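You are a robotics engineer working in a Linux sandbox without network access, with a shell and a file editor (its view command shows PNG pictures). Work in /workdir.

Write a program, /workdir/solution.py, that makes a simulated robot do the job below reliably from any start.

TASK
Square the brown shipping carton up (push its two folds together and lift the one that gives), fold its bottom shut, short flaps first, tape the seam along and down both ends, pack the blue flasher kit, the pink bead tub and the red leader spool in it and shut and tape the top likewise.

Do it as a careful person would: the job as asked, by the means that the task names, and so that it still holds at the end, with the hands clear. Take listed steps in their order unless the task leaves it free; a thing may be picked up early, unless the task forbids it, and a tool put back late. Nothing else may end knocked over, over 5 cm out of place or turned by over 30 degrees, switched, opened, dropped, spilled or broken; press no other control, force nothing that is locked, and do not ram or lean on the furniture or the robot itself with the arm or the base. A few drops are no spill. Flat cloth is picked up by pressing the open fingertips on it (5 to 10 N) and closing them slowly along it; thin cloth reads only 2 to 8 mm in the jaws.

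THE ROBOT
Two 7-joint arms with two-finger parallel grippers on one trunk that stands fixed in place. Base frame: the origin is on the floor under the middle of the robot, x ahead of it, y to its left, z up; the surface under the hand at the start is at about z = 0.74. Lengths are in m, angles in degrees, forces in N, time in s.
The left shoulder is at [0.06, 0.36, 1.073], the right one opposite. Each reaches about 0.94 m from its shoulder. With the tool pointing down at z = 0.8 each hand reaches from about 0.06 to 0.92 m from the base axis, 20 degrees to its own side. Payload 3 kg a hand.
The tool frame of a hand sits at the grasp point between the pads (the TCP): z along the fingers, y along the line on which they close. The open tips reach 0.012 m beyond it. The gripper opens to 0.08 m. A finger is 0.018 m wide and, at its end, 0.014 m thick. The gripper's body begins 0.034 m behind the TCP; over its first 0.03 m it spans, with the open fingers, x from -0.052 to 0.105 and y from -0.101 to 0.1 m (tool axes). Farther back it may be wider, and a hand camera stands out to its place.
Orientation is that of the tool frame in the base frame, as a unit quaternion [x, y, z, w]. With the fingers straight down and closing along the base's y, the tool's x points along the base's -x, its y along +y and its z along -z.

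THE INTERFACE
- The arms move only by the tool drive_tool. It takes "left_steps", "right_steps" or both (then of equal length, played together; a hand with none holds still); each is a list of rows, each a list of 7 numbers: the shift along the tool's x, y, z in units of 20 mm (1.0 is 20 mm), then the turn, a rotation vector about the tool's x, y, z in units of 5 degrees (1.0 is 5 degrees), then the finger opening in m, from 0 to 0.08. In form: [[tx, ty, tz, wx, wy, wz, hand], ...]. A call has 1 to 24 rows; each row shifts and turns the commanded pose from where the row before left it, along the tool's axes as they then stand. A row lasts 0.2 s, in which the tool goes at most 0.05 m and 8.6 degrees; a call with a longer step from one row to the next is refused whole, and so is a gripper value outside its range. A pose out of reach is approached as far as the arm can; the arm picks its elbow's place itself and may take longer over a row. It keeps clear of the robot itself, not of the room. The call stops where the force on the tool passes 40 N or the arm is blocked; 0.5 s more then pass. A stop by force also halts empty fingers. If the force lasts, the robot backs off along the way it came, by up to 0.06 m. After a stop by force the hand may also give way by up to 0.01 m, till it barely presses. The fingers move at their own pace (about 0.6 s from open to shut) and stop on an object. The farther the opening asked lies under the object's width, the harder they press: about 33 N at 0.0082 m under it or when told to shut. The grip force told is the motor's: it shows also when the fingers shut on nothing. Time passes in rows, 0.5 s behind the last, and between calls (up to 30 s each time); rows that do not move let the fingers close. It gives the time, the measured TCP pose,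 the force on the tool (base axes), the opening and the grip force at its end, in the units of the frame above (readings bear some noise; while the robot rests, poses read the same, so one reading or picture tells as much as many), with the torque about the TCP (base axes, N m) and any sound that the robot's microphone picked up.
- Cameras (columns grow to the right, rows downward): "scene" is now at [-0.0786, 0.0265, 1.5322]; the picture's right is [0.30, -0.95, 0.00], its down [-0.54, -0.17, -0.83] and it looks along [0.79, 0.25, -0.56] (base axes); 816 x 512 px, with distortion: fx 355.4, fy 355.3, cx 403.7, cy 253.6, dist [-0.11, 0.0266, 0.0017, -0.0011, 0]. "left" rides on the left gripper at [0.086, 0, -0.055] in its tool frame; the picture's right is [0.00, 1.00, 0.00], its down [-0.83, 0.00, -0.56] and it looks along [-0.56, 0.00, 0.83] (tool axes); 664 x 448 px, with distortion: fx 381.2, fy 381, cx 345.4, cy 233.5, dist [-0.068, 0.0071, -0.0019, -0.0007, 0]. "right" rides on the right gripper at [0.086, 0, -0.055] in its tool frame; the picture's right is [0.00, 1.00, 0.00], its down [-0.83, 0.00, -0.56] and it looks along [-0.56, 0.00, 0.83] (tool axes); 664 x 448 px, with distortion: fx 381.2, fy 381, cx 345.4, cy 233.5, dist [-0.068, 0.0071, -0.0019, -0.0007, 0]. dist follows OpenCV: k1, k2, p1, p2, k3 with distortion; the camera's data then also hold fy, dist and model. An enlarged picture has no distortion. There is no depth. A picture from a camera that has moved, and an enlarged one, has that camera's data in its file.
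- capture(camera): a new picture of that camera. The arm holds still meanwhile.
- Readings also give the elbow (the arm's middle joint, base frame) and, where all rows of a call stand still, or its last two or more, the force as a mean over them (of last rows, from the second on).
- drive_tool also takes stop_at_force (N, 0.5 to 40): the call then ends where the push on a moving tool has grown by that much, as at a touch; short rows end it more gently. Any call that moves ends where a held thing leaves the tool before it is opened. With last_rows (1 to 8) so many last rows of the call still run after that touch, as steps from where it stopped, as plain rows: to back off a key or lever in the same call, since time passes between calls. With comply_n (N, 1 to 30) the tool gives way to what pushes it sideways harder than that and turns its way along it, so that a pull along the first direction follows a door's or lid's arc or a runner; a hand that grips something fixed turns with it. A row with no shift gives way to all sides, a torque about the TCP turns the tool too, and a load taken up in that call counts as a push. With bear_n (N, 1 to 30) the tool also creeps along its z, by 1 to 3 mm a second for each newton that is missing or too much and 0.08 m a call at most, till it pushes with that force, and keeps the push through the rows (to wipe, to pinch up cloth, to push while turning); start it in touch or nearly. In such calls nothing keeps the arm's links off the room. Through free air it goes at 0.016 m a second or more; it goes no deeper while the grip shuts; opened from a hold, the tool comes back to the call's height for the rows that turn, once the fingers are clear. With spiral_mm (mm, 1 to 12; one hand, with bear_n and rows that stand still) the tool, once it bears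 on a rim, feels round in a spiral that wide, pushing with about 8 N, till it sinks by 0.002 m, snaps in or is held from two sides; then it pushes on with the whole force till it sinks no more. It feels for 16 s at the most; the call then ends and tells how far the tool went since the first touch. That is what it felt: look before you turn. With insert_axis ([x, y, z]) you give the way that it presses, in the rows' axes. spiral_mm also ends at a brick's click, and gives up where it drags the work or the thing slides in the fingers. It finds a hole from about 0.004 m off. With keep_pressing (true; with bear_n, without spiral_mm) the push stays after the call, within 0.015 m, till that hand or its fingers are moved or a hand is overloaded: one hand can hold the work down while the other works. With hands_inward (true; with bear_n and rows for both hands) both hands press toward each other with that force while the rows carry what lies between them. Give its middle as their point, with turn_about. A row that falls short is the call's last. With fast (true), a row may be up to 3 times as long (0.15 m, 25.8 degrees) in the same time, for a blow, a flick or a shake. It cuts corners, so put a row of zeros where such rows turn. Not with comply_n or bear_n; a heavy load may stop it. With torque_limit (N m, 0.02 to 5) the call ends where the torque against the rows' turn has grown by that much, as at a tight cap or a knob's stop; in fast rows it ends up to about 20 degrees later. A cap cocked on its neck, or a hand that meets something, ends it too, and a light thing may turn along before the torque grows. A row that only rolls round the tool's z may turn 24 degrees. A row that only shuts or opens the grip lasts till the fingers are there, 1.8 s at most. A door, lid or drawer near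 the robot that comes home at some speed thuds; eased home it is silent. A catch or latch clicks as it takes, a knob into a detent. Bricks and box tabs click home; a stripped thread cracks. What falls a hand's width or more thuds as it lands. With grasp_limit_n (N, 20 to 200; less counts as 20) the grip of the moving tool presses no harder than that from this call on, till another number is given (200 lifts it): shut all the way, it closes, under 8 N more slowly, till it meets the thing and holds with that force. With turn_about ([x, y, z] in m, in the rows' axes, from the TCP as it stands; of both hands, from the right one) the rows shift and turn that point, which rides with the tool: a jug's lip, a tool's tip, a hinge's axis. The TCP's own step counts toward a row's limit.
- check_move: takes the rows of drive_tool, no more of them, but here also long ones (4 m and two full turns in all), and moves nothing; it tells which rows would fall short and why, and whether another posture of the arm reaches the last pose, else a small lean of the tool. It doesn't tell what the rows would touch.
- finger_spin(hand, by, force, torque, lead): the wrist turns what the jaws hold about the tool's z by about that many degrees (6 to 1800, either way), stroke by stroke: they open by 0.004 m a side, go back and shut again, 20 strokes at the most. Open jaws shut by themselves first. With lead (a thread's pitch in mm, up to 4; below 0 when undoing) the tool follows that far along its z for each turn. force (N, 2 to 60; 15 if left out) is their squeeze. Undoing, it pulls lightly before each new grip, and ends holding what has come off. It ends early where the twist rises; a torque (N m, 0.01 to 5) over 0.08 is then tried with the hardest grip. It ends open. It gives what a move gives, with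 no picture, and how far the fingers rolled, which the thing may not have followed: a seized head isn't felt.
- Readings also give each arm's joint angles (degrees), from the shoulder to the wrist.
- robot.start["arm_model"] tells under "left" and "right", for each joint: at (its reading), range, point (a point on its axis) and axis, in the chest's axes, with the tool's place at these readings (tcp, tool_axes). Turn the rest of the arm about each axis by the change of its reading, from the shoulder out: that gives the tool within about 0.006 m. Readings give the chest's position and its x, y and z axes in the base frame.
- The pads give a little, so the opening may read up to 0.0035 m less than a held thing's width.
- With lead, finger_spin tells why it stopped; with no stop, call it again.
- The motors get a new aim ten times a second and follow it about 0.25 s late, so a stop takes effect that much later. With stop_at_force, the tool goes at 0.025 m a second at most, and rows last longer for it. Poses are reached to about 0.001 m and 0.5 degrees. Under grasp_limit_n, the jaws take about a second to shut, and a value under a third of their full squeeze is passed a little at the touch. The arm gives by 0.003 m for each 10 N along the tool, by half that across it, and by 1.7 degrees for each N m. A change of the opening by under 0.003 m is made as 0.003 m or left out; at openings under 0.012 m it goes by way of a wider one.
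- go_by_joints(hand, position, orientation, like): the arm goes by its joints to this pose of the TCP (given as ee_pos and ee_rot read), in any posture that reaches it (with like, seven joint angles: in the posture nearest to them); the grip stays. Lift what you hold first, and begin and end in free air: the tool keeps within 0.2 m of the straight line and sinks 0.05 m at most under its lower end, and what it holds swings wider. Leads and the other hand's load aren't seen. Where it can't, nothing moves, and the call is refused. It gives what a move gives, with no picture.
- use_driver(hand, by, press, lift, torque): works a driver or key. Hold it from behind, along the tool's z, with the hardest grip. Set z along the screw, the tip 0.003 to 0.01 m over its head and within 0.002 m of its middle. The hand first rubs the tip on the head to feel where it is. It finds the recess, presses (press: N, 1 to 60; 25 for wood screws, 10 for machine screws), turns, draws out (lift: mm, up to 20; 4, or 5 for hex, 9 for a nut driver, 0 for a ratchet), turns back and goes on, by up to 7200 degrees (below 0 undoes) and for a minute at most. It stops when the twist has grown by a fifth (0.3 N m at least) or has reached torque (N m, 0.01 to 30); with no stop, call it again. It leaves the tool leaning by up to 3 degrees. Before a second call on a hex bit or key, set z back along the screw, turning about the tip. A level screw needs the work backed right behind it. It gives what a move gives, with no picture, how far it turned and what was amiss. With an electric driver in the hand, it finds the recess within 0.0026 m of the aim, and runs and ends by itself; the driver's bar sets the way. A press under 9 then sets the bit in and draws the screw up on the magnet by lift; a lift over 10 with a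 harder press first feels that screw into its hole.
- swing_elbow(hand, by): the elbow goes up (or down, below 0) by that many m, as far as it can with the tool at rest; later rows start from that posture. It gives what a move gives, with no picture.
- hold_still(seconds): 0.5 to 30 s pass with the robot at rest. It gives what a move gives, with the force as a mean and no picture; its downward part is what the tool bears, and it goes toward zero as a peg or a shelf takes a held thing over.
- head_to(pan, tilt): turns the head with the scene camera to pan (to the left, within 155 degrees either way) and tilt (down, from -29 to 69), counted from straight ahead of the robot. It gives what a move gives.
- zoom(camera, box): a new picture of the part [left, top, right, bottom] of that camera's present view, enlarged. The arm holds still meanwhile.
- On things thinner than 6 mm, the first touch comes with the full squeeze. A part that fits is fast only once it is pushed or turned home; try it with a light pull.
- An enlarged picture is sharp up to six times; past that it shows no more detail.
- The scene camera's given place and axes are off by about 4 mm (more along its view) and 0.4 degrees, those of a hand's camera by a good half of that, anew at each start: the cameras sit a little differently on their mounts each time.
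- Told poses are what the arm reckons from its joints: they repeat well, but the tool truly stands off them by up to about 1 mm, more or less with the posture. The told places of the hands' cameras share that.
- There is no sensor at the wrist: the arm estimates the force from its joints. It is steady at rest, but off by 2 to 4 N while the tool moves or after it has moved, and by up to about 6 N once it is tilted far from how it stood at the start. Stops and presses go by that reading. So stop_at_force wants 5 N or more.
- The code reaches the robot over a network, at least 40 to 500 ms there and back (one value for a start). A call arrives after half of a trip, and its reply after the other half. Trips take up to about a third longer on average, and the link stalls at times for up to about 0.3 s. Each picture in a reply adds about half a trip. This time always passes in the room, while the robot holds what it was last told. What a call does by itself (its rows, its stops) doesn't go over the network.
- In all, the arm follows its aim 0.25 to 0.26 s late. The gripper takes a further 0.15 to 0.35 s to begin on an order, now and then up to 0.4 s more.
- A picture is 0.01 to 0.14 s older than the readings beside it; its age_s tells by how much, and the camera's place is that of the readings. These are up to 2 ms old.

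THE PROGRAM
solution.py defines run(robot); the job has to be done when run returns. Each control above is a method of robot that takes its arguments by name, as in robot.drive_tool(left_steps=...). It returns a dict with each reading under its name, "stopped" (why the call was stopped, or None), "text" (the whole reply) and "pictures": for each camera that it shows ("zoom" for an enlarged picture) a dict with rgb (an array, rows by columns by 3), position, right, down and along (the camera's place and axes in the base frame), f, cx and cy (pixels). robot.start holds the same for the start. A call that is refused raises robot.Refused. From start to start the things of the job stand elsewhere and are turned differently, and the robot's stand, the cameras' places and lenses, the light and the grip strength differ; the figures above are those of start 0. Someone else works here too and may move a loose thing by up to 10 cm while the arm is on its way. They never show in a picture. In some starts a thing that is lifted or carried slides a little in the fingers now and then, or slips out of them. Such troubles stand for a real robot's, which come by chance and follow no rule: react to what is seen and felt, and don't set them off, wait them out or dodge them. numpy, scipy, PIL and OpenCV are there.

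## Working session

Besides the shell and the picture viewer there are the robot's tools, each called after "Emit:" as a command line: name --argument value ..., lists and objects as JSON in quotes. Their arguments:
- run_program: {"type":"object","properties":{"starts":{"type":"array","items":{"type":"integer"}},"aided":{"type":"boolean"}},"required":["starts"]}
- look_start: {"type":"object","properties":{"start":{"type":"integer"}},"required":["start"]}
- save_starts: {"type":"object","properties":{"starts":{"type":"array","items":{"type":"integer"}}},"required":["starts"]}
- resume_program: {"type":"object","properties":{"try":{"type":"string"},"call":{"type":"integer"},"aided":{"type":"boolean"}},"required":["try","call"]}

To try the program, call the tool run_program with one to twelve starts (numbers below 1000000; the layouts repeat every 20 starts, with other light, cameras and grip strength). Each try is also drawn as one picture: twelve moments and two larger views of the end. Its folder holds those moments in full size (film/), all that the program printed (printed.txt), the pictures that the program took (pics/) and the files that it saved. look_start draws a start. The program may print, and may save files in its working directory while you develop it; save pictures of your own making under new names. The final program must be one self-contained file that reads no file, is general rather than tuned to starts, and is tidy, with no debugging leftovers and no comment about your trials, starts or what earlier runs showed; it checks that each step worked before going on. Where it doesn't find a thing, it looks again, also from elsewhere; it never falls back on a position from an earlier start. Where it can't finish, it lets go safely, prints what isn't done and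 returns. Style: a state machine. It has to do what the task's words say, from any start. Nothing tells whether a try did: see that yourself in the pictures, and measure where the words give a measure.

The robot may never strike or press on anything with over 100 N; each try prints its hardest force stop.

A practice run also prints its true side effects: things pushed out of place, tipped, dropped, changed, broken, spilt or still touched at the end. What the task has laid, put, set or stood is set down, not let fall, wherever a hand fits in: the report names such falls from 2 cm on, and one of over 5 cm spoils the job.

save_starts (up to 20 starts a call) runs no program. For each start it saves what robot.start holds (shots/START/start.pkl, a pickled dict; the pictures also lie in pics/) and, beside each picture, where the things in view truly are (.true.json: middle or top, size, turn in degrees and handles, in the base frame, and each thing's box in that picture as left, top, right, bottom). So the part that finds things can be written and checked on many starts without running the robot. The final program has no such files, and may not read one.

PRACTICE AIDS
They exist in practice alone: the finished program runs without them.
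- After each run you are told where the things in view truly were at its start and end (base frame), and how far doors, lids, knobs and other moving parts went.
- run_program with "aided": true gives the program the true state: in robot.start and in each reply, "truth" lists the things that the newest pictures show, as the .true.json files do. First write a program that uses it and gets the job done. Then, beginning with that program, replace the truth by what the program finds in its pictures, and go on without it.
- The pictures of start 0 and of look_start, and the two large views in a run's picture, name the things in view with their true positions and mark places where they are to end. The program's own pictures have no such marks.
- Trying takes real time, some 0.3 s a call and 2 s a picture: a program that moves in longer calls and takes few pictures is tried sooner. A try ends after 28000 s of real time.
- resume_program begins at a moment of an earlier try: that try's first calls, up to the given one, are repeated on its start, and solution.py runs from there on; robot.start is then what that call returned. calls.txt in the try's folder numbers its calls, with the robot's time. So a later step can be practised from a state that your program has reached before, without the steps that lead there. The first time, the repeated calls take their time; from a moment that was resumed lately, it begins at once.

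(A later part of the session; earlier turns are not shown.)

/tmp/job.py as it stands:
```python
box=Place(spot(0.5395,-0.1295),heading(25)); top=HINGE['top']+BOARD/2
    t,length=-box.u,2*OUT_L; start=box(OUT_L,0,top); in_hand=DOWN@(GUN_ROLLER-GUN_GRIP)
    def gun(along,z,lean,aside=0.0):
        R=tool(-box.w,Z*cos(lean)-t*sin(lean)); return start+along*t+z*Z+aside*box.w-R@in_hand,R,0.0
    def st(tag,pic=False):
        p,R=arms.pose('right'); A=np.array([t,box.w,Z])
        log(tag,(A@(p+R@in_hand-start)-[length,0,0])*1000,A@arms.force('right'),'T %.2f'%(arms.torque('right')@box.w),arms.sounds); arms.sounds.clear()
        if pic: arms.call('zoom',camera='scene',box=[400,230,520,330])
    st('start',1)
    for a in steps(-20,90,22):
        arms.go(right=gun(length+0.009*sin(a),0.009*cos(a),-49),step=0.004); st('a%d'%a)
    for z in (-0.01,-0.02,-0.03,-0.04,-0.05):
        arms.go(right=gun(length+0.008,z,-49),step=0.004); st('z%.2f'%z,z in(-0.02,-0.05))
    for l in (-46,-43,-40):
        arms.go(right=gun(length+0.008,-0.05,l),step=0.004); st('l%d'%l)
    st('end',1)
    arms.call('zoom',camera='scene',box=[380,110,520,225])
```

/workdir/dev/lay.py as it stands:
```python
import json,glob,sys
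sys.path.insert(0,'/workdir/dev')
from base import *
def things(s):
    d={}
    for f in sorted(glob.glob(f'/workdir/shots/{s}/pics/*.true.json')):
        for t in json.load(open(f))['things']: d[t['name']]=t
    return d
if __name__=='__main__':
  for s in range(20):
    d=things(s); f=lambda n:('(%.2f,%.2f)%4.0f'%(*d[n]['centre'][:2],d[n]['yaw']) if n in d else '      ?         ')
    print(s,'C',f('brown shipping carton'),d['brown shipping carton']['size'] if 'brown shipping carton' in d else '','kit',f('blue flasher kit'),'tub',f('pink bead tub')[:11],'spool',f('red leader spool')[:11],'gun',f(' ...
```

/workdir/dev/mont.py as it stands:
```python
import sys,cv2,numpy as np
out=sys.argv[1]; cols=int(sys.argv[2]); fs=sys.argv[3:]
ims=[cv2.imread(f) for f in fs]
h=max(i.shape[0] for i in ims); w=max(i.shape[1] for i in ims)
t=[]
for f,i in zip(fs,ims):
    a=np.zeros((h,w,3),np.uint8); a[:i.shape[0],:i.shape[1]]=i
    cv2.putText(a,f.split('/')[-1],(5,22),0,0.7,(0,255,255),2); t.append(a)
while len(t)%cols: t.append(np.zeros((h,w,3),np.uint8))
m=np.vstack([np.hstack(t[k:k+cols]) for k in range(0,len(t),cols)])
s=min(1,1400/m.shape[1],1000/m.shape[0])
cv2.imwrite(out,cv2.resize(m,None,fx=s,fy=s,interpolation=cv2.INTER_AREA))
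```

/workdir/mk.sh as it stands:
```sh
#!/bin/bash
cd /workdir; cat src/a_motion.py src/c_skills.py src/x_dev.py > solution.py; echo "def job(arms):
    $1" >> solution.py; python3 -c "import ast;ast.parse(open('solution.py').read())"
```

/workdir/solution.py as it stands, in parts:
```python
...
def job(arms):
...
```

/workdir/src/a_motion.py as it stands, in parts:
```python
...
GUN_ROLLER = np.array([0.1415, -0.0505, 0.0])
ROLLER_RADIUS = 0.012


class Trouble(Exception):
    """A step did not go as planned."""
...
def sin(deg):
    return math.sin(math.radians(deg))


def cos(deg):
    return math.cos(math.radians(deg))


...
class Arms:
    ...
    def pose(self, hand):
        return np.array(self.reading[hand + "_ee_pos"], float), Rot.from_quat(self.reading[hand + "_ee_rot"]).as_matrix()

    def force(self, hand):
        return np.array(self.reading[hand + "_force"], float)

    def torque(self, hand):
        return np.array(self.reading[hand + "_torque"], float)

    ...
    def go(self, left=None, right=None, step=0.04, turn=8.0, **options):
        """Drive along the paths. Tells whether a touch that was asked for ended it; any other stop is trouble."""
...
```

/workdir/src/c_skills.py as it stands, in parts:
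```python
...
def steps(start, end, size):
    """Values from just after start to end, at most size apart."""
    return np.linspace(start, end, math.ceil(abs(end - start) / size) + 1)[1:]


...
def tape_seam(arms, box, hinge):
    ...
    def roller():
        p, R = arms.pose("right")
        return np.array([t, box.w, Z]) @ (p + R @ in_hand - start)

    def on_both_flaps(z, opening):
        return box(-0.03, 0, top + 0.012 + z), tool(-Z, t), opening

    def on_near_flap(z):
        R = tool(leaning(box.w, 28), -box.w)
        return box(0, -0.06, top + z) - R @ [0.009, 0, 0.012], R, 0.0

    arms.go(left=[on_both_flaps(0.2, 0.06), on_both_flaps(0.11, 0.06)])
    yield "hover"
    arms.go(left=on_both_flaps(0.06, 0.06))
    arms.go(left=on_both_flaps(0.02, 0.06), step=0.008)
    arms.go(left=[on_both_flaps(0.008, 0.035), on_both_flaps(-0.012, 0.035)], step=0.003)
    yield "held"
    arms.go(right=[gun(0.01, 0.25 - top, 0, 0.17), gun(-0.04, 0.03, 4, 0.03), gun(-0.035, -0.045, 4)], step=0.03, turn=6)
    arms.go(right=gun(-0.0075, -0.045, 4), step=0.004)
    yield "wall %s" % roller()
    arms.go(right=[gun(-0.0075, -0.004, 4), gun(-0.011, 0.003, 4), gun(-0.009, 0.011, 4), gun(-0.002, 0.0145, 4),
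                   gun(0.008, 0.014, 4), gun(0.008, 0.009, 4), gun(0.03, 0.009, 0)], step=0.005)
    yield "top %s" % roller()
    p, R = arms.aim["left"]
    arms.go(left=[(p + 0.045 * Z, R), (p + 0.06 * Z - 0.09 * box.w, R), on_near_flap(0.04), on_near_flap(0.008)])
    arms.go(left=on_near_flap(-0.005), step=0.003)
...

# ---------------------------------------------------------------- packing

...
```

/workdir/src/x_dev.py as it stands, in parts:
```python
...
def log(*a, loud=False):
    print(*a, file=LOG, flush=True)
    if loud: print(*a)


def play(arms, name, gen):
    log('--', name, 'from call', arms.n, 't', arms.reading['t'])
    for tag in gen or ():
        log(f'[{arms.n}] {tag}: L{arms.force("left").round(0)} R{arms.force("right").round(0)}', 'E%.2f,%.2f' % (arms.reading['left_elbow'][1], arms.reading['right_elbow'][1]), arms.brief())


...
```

View /tmp/m.png

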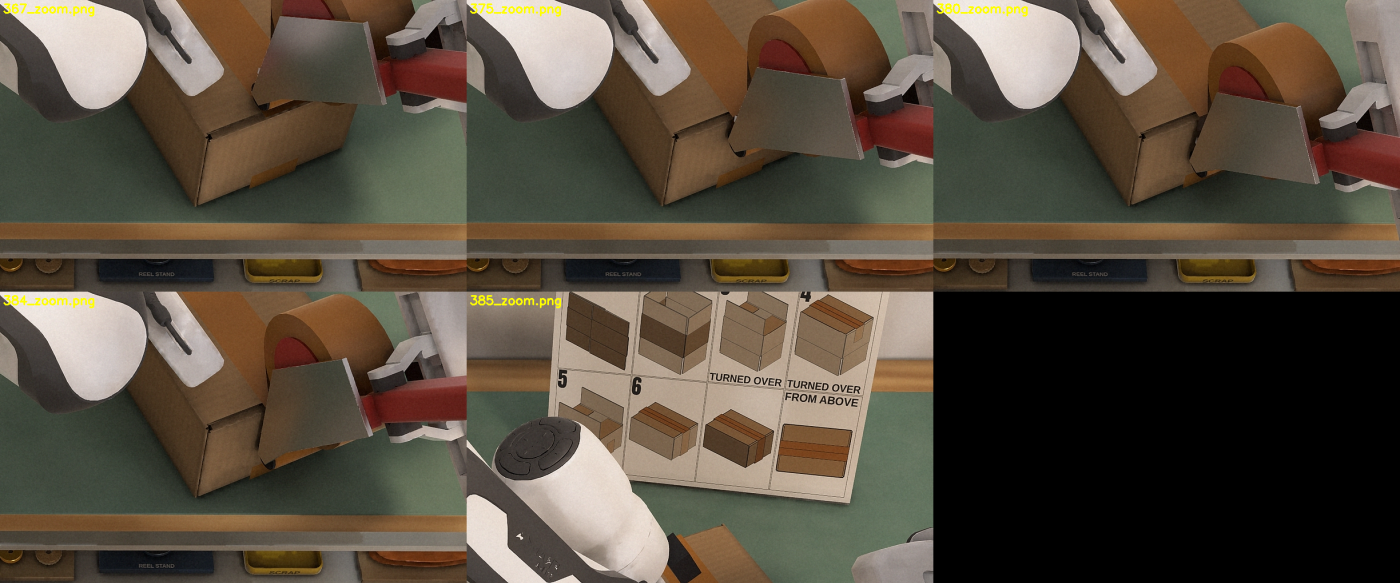

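```bash
cd /workdir; python3 - <<'E'
s=open('/tmp/job.py').read()
a=s.index("    st('start',1)")
s=s[:a]+'''    L=-62
    arms.go(right=gun(length-0.006,0.008,L),step=0.004,turn=3); st('lean')
    for a in steps(-20,90,22):
        arms.go(right=gun(length+0.008*sin(a),0.008*cos(a),L),step=0.004); st('a%d'%a)
    for z in (-0.01,-0.02,-0.03,-0.04,-0.05,-0.06):
        arms.go(right=gun(length+0.007,z,L),step=0.004); st('z%.2f'%z,z in(-0.06,))
    log(arms.reading['right_joint angles'])
    for l in (-56,-52,-48,-44,-40):
        arms.go(right=gun(length+0.007,-0.06,l),step=0.004); st('l%d'%l)
    arms.go(right=gun(length + 0.045, -0.04, -35), step=0.01)
    arms.go(right=gun(length + 0.03, 0.05, -20, 0.08), step=0.03, turn=6)
    st('end',1)
'''
open('/tmp/job.py','w').write(s)
E
./mk.sh "$(cat /tmp/job.py)"
```

```text
(no output)
```

Emit:
resume_program --try "053_start0" --call 311 --aided true

```text
start 0: the program ran to its end; ended at 784 s after 21 calls; force stops 0; side effects: order box back top is still touched; tape gun is still touched; picture: runs/055_start0/film.png
truly, at the start (base frame, m): brown shipping carton middle [0.587, -0.047, 0.742], turned -85.0 degrees; blue flasher kit middle [0.748, 0.19, 0.755], turned 27.0 degrees; brown shipping carton inside top [0.543, -0.051, 0.818], turned -85.0 degrees; pink bead tub middle [0.622, 0.13, 0.757], turned -90.0 degrees; red leader spool middle [0.499, 0.186, 0.756], turned -101.0 degrees; brown shipping carton back wall middle [0.6, -0.196, 0.751], turned to 178.0 degrees (shut 90.0, open 0.0); brown shipping carton back bottom flap middle [0.512, -0.204, 0.751], turned to 0.0 degrees (shut 90.0, open 0.0); brown shipping carton back top flap middle [0.689, -0.189, 0.751],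 turned to 0.0 degrees (shut 90.0, open 0.0); brown shipping carton front bottom flap middle [0.499, -0.055, 0.742], turned to 0.0 degrees (shut 90.0, open 0.0); brown shipping carton left wall middle [0.584, -0.012, 0.748], turned to 2.0 degrees (shut 90.0, open 0.0); brown shipping carton left bottom flap middle [0.5, -0.019, 0.748], turned to 0.0 degrees (shut 90.0, open 0.0); brown shipping carton front top flap middle [0.676, -0.039, 0.742], turned to 0.0 degrees (shut 90.0, open 0.0); brown shipping carton left top flap middle [0.669, -0.005, 0.748], turned to 0.0 degrees (shut 90.0, open 0.0); red tape gun middle [0.625, -0.404, 0.769], turned 8.0 degrees; carton leaflet middle [0.955, -0.16, 0.873], turned -99.0 degrees
truly, at the end (base frame, m): brown shipping carton middle [0.573, -0.199, 0.792], turned -155.0 degrees; brown shipping carton back top flap middle [0.524, -0.094, 0.843], turned to 90.2 degrees (shut 90.0, open 0.0); red tape gun middle [0.443, -0.262, 1.047], turned 25.0 degrees; brown shipping carton back wall middle [0.508, -0.06, 0.792], turned to 90.3 degrees (shut 90.0, open 0.0); brown shipping carton right top flap middle [0.474, -0.16, 0.839], turned to 89.9 degrees (shut 90.0, open 0.0); brown shipping carton front top flap middle [0.557, -0.164, 0.843], turned to 90.2 degrees (shut 90.0, open 0.0); brown shipping carton back bottom flap middle [0.524, -0.094, 0.742], turned to 90.0 degrees (shut 90.0, open 0.0); brown shipping carton right wall middle [0.439, -0.176, 0.792], turned to 89.7 degrees (shut 90.0, open 0.0); brown shipping carton left wall middle [0.642, -0.082, 0.792], turned to 89.7 degrees (shut 90.0, open 0.0); brown shipping carton right bottom flap middle [0.474, -0.16, 0.745], turned to 89.7 degrees (shut 90.0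, open 0.0); carton leaflet middle [0.955, -0.16, 0.873], turned -99.0 degrees
truly, parts that move: brown shipping carton back wall turns from 90 (shut) to 0 (open) degrees: 178 at the start, 90.2 to 178 on the way, 90.3 at the end; brown shipping carton back bottom flap turns from 90 (shut) to 0 (open) degrees: 0 at the start, 0 to 90 on the way, 90 at the end; brown shipping carton back top flap turns from 90 (shut) to 0 (open) degrees: 0 at the start, 0 to 90.3 on the way, 90.2 at the end; brown shipping carton front bottom flap turns from 90 (shut) to 0 (open) degrees: 0 at the start, 0 to 0 on the way, 0 at the end; brown shipping carton left wall turns from 90 (shut) to 0 (open) degrees: 2 at the start, 2 to 89.8 on the way, 89.7 at the end; brown shipping carton left bottom flap turns from 90 (shut) to 0 (open) degrees: 0 at the start, 0 to 0 on the way, 0 at the end; brown shipping carton front top flap turns from 90 (shut) to 0 (open) degrees: 0 at the start, 0 to 90.3 on the way, 90.2 at the end; brown shipping carton left top flap turns from 90 (shut) to 0 (open) degrees: 0 at the start, 0 to 0 on the way, 0 at the end
```

```bash
cd /workdir; cat runs/055_start0/log.txt;  python3 dev/mont.py /tmp/m.png 2 $(ls runs/055_start0/pics/*zoom.png | tail -2)
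```

```text
lean [-6.0425  0.5506  7.1108] [0.2953 2.2897 0.9   ] T 0.11 []
a2 [ 1.5931 -0.2969  6.7459] [-0.2179  1.4257  1.5   ] T -0.30 []
a24 [4.7325 0.034  5.2672] [-1.3294  1.1716 -2.1   ] T -0.42 []
a46 [ 7.1067 -0.08    3.0672] [-1.2933  1.4858 -1.9   ] T -0.48 []
a68 [8.5051 0.185  1.1427] [ 0.942   1.5468 -1.9   ] T -0.48 []
a90 [ 9.8782  0.2381 -0.6785] [3.4975 1.3482 1.4   ] T -0.50 []
z-0.01 [ 10.9473   0.41   -15.0206] [ 4.2887  1.862  -1.7   ] T -1.08 ['rip']
z-0.02 [ 10.8522  -0.8234 -24.6207] [ 4.3193  0.7443 -4.    ] T -1.03 ['rip']
z-0.03 [ 10.7086   0.0006 -34.1583] [ 4.2469  0.116  -0.4   ] T -0.83 []
z-0.04 [ 10.4698   0.1293 -44.4596] [ 3.4491  1.4811 -2.3   ] T -0.90 ['rip']
z-0.05 [ 10.4251   0.2013 -54.9068] [ 4.2948  1.6384 -2.    ] T -1.00 ['snap', 'rip']
z-0.06 [ 10.4702  -0.1399 -64.8206] [ 4.4282  0.0315 -1.4   ] T -0.92 []
[-17.3, 17.3, 3.7, 152.5, 51.9, 95.5, -51.7]
l-56 [ 10.1401  -0.4348 -64.5166] [ 4.3671  2.2667 -4.6   ] T -1.00 []
l-52 [  9.8847  -0.0956 -62.8663] [ 2.3137  0.4659 -2.5   ] T -0.95 []
l-48 [  9.9053   0.9223 -62.5386] [ 1.3829  1.7826 -4.4   ] T -0.94 []
l-44 [  9.7022   0.0502 -62.2513] [ 0.7123  1.7642 -1.8   ] T -0.90 []
l-40 [ 11.2794  -0.1486 -62.5489] [ 5.2373  1.53   -1.2   ] T -1.06 ['snap']
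end [28.2173 80.7141 50.3806] [-1.3717  1.081  -2.7   ] T -0.45 []
```

View /tmp/m.png

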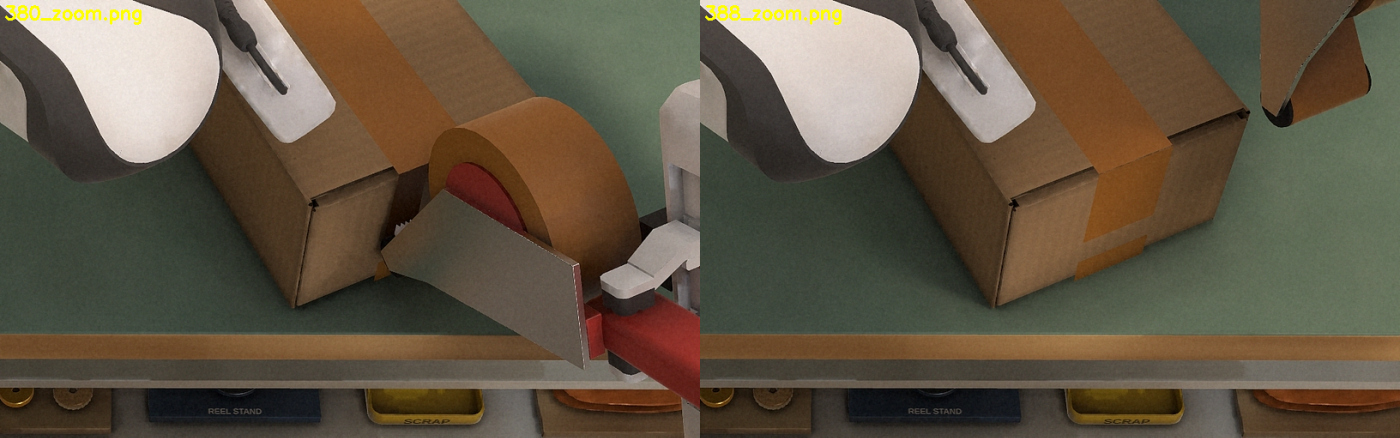

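```bash
cd /workdir; python3 - <<'E'
import cv2,numpy as np
a=cv2.imread('runs/055_start0/pics/388_zoom.png')[120:330,380:600]; b=cv2.imread('runs/055_start0/pics/380_zoom.png')[140:350,380:600]
cv2.imwrite('/tmp/m.png',cv2.convertScaleAbs(cv2.resize(np.hstack([a,b]),None,fx=3,fy=3,interpolation=cv2.INTER_CUBIC),alpha=1.9))
E
grep -n "rip\|snap" runs/04[345]_start0/printed.txt | head -20
```

```text
runs/045_start0/printed.txt:16:TypeError: 'NoneType' object is not subscriptable
```

View /tmp/m.png

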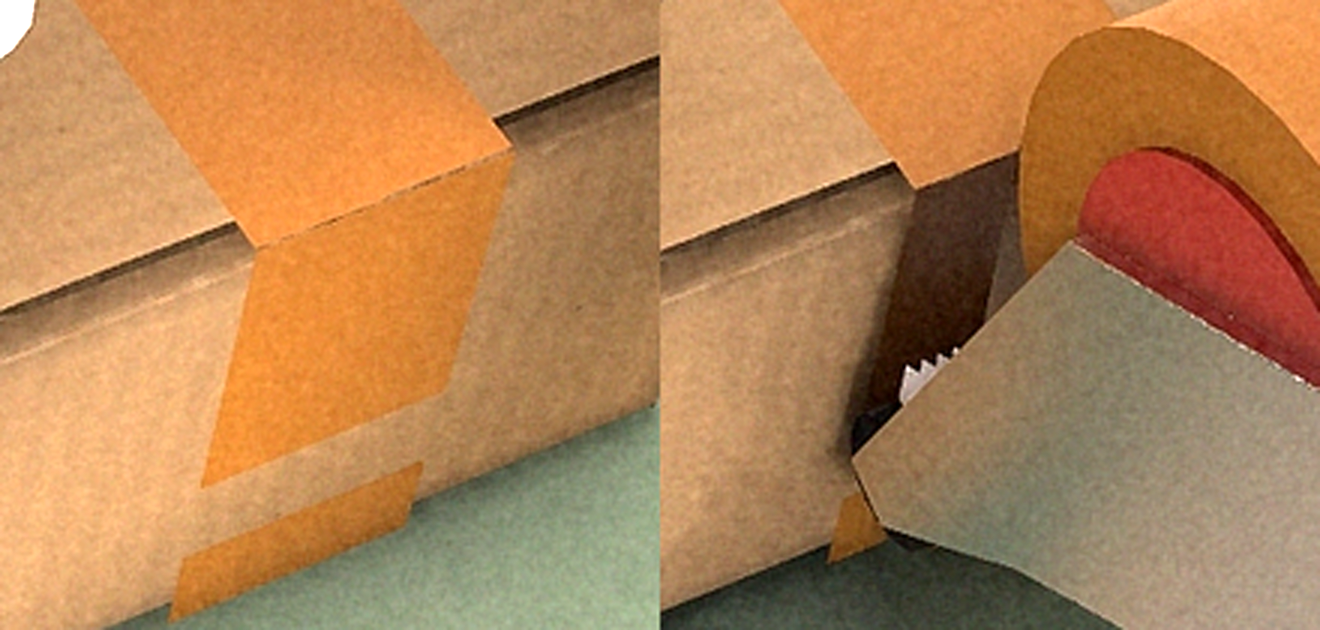

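```bash
cd /workdir; python3 - <<'E'
s=open('src/c_skills.py').read()
a=s.index("    arms.go(right=[gun(0.01, 0.25 - top"); b=s.index("# ---------------------------------------------------------------- packing")
s=s[:a]+'''    arms.go(right=[gun(0.01, 0.25 - top, 0, 0.17), gun(-0.045, 0.03, 6, 0.03), gun(-0.035, -TAPE_DOWN, 6)], step=0.03, turn=6)
    wall = feel(lambda d: gun(d - ROLLER_RADIUS, -TAPE_DOWN, 6), -0.009)
    yield "wall %.4f %s %s" % (wall, roller(), arms.sounds)
    arms.go(right=gun(wall - 0.0075, -0.004, 6), step=0.004)
    yield "up %s %s" % (roller(), arms.sounds)
    arms.go(right=[gun(wall - 0.012, 0.003, 6), gun(wall - 0.01, 0.012, 6), gun(wall - 0.002, 0.017, 6), gun(wall + 0.009, 0.017, 4)],
            step=0.005)
    level, free = 0.017, arms.force("right")[2]
    while arms.force("right")[2] - free < 5:
        level -= 0.002
        if level < 0:
            raise Trouble("the roller does not reach the flaps")
        arms.go(right=gun(wall + 0.009, level, 4))
    arms.go(right=gun(0.03, level, 0), step=0.005)
    yield "top %.4f %s %s" % (level, roller(), arms.sounds)
    p, R = arms.aim["left"]
    arms.go(left=[(p + 0.045 * Z, R), (p + 0.06 * Z - 0.09 * box.w, R), on_near_flap(0.04), on_near_flap(0.008)])
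    arms.go(left=on_near_flap(-0.006), step=0.003)
    yield "side"
    arms.go(right=[gun(0.12, level, -10), gun(length - 0.03, level - 0.001, -45), gun(length - 0.005, level - 0.001, -62)], step=0.007, turn=4)
    yield "end %s %s" % (roller(), arms.sounds)
    arms.go(right=[gun(length + 0.004, 0.014, -62), gun(length + 0.019, 0.004, -62)], step=0.005)
    wall = length + ROLLER_RADIUS - feel(lambda d: gun(length + ROLLER_RADIUS - d, -0.01, -62), -0.008)
    yield "wall %.4f %s %s" % (wall - length - ROLLER_RADIUS, roller(), arms.sounds)
    arms.go(right=[gun(wall - 0.0045, -0.005, -62), gun(wall - 0.0045, -TAPE_DOWN, -62)], step=0.004)
    yield "down %s %s" % (roller(), arms.sounds)
    arms.sounds.clear()
    for lean in (-46, -42, -38, -34):
        arms.go(right=gun(wall - 0.004, -TAPE_DOWN, lean), turn=3)
        yield "cut %d %s" % (lean, arms.sounds)
        if "snap" in arms.sounds:
            break
    arms.sounds.clear()
    arms.go(right=gun(length + 0.045, -0.04, -35), step=0.01)
    arms.go(on_near_flap(0.14), gun(length + 0.03, 0.05, -20, 0.05), step=0.03, turn=6)


'''+s[b:]
s=s.replace('''    def on_both_flaps''','''    def feel(pose, depth):
        """Step toward a wall until the wrist feels it; tells the depth at which the roller met it."""
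        arms.go(right=pose(depth), step=0.006)
        free = arms.torque("right") @ box.w
        for depth in steps(depth, 0.015, 0.0015):
            arms.go(right=pose(depth))
            log('   feel %.4f %.2f' % (depth, arms.torque("right") @ box.w - free))
            if abs(arms.torque("right") @ box.w - free) > 0.35:
                return depth - 0.002
        raise Trouble("the roller does not reach the wall")

    def on_both_flaps''')
open('src/c_skills.py','w').write(s)
s=open('src/a_motion.py').read()
s=s.replace("ROLLER_RADIUS = 0.012\n","ROLLER_RADIUS = 0.012\nTAPE_DOWN = 0.06                           # how far the tape goes down each end\n")
open('src/a_motion.py','w').write(s)
s=open('src/x_dev.py').read()
s=s.replace("""        log(f'[{arms.n}] {tag}: L""","""        tag = tag.replace("'rip'", 'r').replace('r, ', 'r')
        log(f'[{arms.n}] {tag}: L""")
open('src/x_dev.py','w').write(s)
E
./mk.sh "play(arms,'tape',tape_seam(arms,Place(spot(0.5395,-0.1295),heading(25)),HINGE['top'])); put_gun_back(arms,Place(spot(0.624,-0.405),heading(7))); look(arms,spot(0.515,-0.134),'end'); arms.go(left=(np.array([0.68,-0.05,1.0]),tool(-Z,heading(25)))); arms.call('capture',camera='left')"
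```

```text
(no output)
```

Emit:
resume_program --try "053_start0" --call 298 --aided true

```text
start 0: the program ran to its end; ended at 821 s after 57 calls; force stops 0; side effects: none; picture: runs/056_start0/film.png
truly, at the start (base frame, m): brown shipping carton middle [0.587, -0.047, 0.742], turned -85.0 degrees; blue flasher kit middle [0.748, 0.19, 0.755], turned 27.0 degrees; brown shipping carton inside top [0.543, -0.051, 0.818], turned -85.0 degrees; pink bead tub middle [0.622, 0.13, 0.757], turned -90.0 degrees; red leader spool middle [0.499, 0.186, 0.756], turned -101.0 degrees; brown shipping carton back wall middle [0.6, -0.196, 0.751], turned to 178.0 degrees (shut 90.0, open 0.0); brown shipping carton back bottom flap middle [0.512, -0.204, 0.751], turned to 0.0 degrees (shut 90.0, open 0.0); brown shipping carton back top flap middle [0.689, -0.189, 0.751], turned to 0.0 degrees (shut 90.0, open 0.0); brown shipping carton front bottom flap middle [0.499, -0.055, 0.742], turned to 0.0 degrees (shut 90.0, open 0.0); brown shipping carton left wall middle [0.584, -0.012, 0.748], turned to 2.0 degrees (shut 90.0, open 0.0); brown shipping carton left bottom flap middle [0.5, -0.019, 0.748], turned to 0.0 degrees (shut 90.0, open 0.0); brown shipping carton front top flap middle [0.676, -0.039, 0.742], turned to 0.0 degrees (shut 90.0, open 0.0); brown shipping carton left top flap middle [0.669, -0.005, 0.748], turned to 0.0 degrees (shut 90.0, open 0.0); red tape gun middle [0.625, -0.404, 0.769], turned 8.0 degrees; carton leaflet middle [0.955, -0.16, 0.873], turned -99.0 degrees
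truly, at the end (base frame, m): brown shipping carton middle [0.574, -0.2, 0.792], turned -155.0 degrees; brown shipping carton left top flap middle [0.608, -0.099, 0.839], turned to 90.0 degrees (shut 90.0, open 0.0); brown shipping carton left wall middle [0.642, -0.083, 0.792], turned to 89.8 degrees (shut 90.0, open 0.0); brown shipping carton back top flap middle [0.525, -0.096, 0.843], turned to 90.3 degrees (shut 90.0, open 0.0); brown shipping carton front top flap middle [0.558, -0.165, 0.843], turned to 90.3 degrees (shut 90.0, open 0.0); brown shipping carton back wall middle [0.508, -0.061, 0.792], turned to 90.2 degrees (shut 90.0, open 0.0); brown shipping carton right top flap middle [0.474, -0.162, 0.839], turned to 90.0 degrees (shut 90.0, open 0.0); carton leaflet middle [0.955, -0.16, 0.873], turned -99.0 degrees; brown shipping carton right wall middle [0.44, -0.178, 0.792], turned to 89.8 degrees (shut 90.0, open 0.0); red tape gun middle [0.627, -0.404, 0.769], turned 7.0 degrees
truly, parts that move: brown shipping carton back wall turns from 90 (shut) to 0 (open) degrees: 178 at the start, 90.2 to 178 on the way, 90.2 at the end; brown shipping carton back bottom flap turns from 90 (shut) to 0 (open) degrees: 0 at the start, 0 to 90.2 on the way, 90 at the end; brown shipping carton back top flap turns from 90 (shut) to 0 (open) degrees: 0 at the start, -50.3 to 90.3 on the way, 90.3 at the end; brown shipping carton front bottom flap turns from 90 (shut) to 0 (open) degrees: 0 at the start, 0 to 90.2 on the way, 90 at the end; brown shipping carton left wall turns from 90 (shut) to 0 (open) degrees: 2 at the start, 2 to 89.8 on the way, 89.8 at the end; brown shipping carton left bottom flap turns from 90 (shut) to 0 (open) degrees: 0 at the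 start, 0 to 89.9 on the way, 89.7 at the end; brown shipping carton front top flap turns from 90 (shut) to 0 (open) degrees: 0 at the start, -50.4 to 90.3 on the way, 90.3 at the end; brown shipping carton left top flap turns from 90 (shut) to 0 (open) degrees: 0 at the start, 0 to 107 on the way, 90 at the end
```

```bash
cd /workdir; cut -c1-150 runs/056_start0/log.txt | sed 's/ E0.*C\[/ C[/';  python3 dev/mont.py /tmp/m.png 2 $(ls runs/056_start0/pics/*.png | tail -2)
```

```text
-- tape from call 0 t 705.8
[1] hover: L[2. 1. 1.] R[-0. -1. -5.] C[0.572, -0.2, 0.792] y-155 t90 bbf=90 btf=52 fbf=90 ftf=49 ltf=87 lw=90 rbf=90 rtf=87
[4] held: L[-2.  6. 22.] R[-1. -2. -3.] C[0.572, -0.2, 0.792] y-155 t90 bbf=90 btf=90 fbf=90 ftf=90 lbf=90 ltf=90 rbf=90 rtf=90
   feel -0.0075 0.07
   feel -0.0060 0.02
   feel -0.0045 0.08
   feel -0.0030 0.10
   feel -0.0015 0.09
   feel 0.0000 0.03
   feel 0.0015 0.15
   feel 0.0030 0.21
   feel 0.0045 0.59
[16] wall 0.0025 [-0.0121 -0.0001 -0.058 ] []: L[-2.  5. 21.] R[ 3.  0. -2.] C[0.572, -0.2, 0.792] y-155 t90 bbf=90 btf=90 fbf=90 ftf=90 l
[17] up [-0.0091 -0.0003 -0.0011] [rr]: L[-3.  6. 22.] R[ 4. -1. -1.] C[0.572, -0.2, 0.792] y-155 t90 bbf=90 btf=90 fbf=90 ftf=90 lbf=90 l
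[25] top 0.0050 [ 0.0296 -0.0008  0.0102] [rrr]: L[-2.  6. 22.] R[ 3. -1.  8.] C[0.572, -0.2, 0.792] y-155 t90 bbf=90 btf=90 fbf=90 ftf=90
[27] side: L[-0.  7. 12.] R[ 1. -1.  8.] C[0.572, -0.2, 0.792] y-155 t90 bbf=90 btf=90 ftf=90 lbf=90 ltf=90 lw=90 rbf=90 rtf=90
[30] end [0.2214 0.0002 0.0031] [rrrrrrrrr]: L[-1.  8. 12.] R[ 2. -2.  2.] C[0.572, -0.2, 0.792] y-155 t90 bbf=90 btf=90 ftf=90 lbf=90 ltf
   feel -0.0066 0.06
   feel -0.0051 0.01
   feel -0.0037 -0.02
   feel -0.0023 -0.07
   feel -0.0008 -0.21
   feel 0.0006 -0.51
[38] wall 0.0014 [ 0.2391  0.0001 -0.0128] [rrrrrrrrrr]: L[ 0.  5. 14.] R[-3. -4. -2.] C[0.572, -0.201, 0.792] y-155 t90 bbf=90 btf=90 ftf
[39] down [ 0.2373  0.0004 -0.0624] [rrrrrrrrrrr'snap', r]: L[ 2.  5. 14.] R[-2. -4. -2.] C[0.574, -0.2, 0.792] y-155 t90 bbf=90 btf=90 ft
[40] cut -46 [r]: L[ 2.  4. 13.] R[-1. -4. -2.] C[0.574, -0.2, 0.792] y-155 t90 bbf=90 btf=90 ftf=90 lbf=90 ltf=90 lw=90 rbf=90 rtf=90
[41] cut -42 [r]: L[ 2.  4. 13.] R[ 0. -2. -3.] C[0.574, -0.2, 0.792] y-155 t90 bbf=90 btf=90 ftf=90 lbf=90 ltf=90 lw=90 rbf=90 rtf=90
[42] cut -38 [r'snap']: L[ 3.  4. 13.] R[-6. -4. -0.] C[0.574, -0.2, 0.792] y-155 t90 bbf=90 btf=90 ftf=90 lbf=90 ltf=90 lw=90 rbf=90 rtf=
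[55] look end C[0.574, -0.2, 0.792] y-155 t90 btf=90 ftf=90 ltf=90 lw=90 rtf=90
```

View /tmp/m.png

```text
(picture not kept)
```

```bash
cd /workdir; python3 - <<'E'
import cv2,numpy as np
a=cv2.imread('runs/056_start0/pics/410_zoom.png')[270:430,460:640]; b=cv2.imread('runs/056_start0/pics/412_left.png')[110:270,280:460]
cv2.imwrite('/tmp/m.png',cv2.convertScaleAbs(cv2.resize(np.hstack([a,b]),None,fx=3,fy=3,interpolation=cv2.INTER_CUBIC),alpha=1.9))
E
python3 dev/lay.py | cut -c1-230
```

```text
0 C (0.59,-0.05) -85 [0.22, 0.101, 0.004] kit (0.75,0.19)  27 tub (0.62,0.13) spool (0.50,0.19) gun (0.62,-0.40)   8 leaf (0.95,-0.16) -99
1 C       ?           kit (0.64,0.16) -96 tub (0.51,0.19) spool (0.40,0.17) gun (0.54,-0.39)  10 leaf (0.86,-0.10)-100
2 C (0.55,0.00)-111 [0.22, 0.101, 0.004] kit (0.70,0.17) 100 tub (0.57,0.24) spool (0.48,0.23) gun (0.57,-0.35)   7 leaf (0.89,0.04) -83
3 C (0.59,0.00) -96 [0.22, 0.101, 0.004] kit (0.75,0.25)  48 tub (0.62,0.22) spool (0.54,0.19) gun (0.59,-0.38)   5 leaf       ?         
4 C (0.56,-0.05) -78 [0.22, 0.101, 0.004] kit (0.69,0.24) 104 tub (0.57,0.16) spool (0.47,0.12) gun (0.58,-0.41)  23 leaf (0.88,-0.06) -87
5 C (0.52,0.00) -93 [0.22, 0.101, 0.004] kit (0.69,0.20) 153 tub (0.58,0.21) spool (0.45,0.19) gun (0.57,-0.36)   4 leaf (0.87,-0.16) -85
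6 C (0.56,-0.05) -83 [0.22, 0.101, 0.004] kit (0.66,0.24) -80 tub (0.59,0.12) spool (0.47,0.18) gun (0.57,-0.40)  11 leaf (0.89,-0.02)-102
7 C (0.57,0.05) -97 [0.22, 0.101, 0.004] kit (0.74,0.25) 178 tub (0.63,0.28) spool (0.51,0.23) gun (0.62,-0.32)  11 leaf (0.97,-0.01) -79
8 C (0.42,0.05) -95 [0.22, 0.101, 0.004] kit (0.57,0.29) -91 tub (0.46,0.24) spool (0.38,0.24) gun (0.49,-0.34)   6 leaf (0.81,0.10)-100
9 C (0.44,-0.00) -94 [0.22, 0.101, 0.004] kit (0.59,0.21)-160 tub (0.46,0.21) spool (0.36,0.24) gun (0.48,-0.34)  13 leaf (0.81,-0.11)-105
10 C (0.50,0.08) -86 [0.22, 0.101, 0.004] kit (0.70,0.22)  94 tub (0.56,0.29) spool (0.47,0.28) gun (0.53,-0.32)   7 leaf (0.87,-0.09) -74
11 C (0.47,0.03) -97 [0.22, 0.101, 0.004] kit (0.59,0.24) -15 tub (0.48,0.23) spool (0.35,0.22) gun (0.47,-0.34)   3 leaf (0.79,-0.14) -79
12 C (0.49,-0.05) -77 [0.22, 0.101, 0.004] kit (0.63,0.14)-178 tub (0.50,0.19) spool (0.40,0.16) gun (0.55,-0.40)   7 leaf (0.83,-0.12) -91
13 C (0.42,-0.01) -90 [0.22, 0.101, 0.004] kit (0.56,0.20)  97 tub (0.47,0.21) spool (0.38,0.20) gun (0.46,-0.39)  10 leaf (0.80,-0.08) -90
14 C (0.46,-0.05) -97 [0.22, 0.101, 0.004] kit (0.65,0.14) -49 tub (0.50,0.14) spool (0.40,0.19) gun (0.52,-0.42)  16 leaf (0.82,-0.16) -90
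15 C       ?           kit (0.65,0.17)-111 tub (0.55,0.20) spool (0.39,0.13) gun (0.49,-0.43)   6 leaf       ?         
16 C (0.45,0.06) -76 [0.22, 0.101, 0.004] kit (0.64,0.32) -54 tub (0.51,0.26) spool (0.41,0.23) gun (0.51,-0.30)  20 leaf (0.87,0.01) -74
17 C (0.40,0.06) -85 [0.22, 0.101, 0.004] kit (0.60,0.26)  66 tub (0.50,0.28) spool (0.38,0.29) gun (0.49,-0.30)  18 leaf (0.83,-0.02) -74
18 C (0.57,-0.06) -93 [0.22, 0.101, 0.004] kit (0.71,0.13)-114 tub (0.61,0.14) spool (0.49,0.18) gun (0.58,-0.41)   2 leaf       ?         
19 C (0.42,0.05) -81 [0.22, 0.101, 0.004] kit (0.59,0.34)-140 tub (0.47,0.27) spool (0.38,0.26) gun       ?          leaf (0.77,0.04) -86
```

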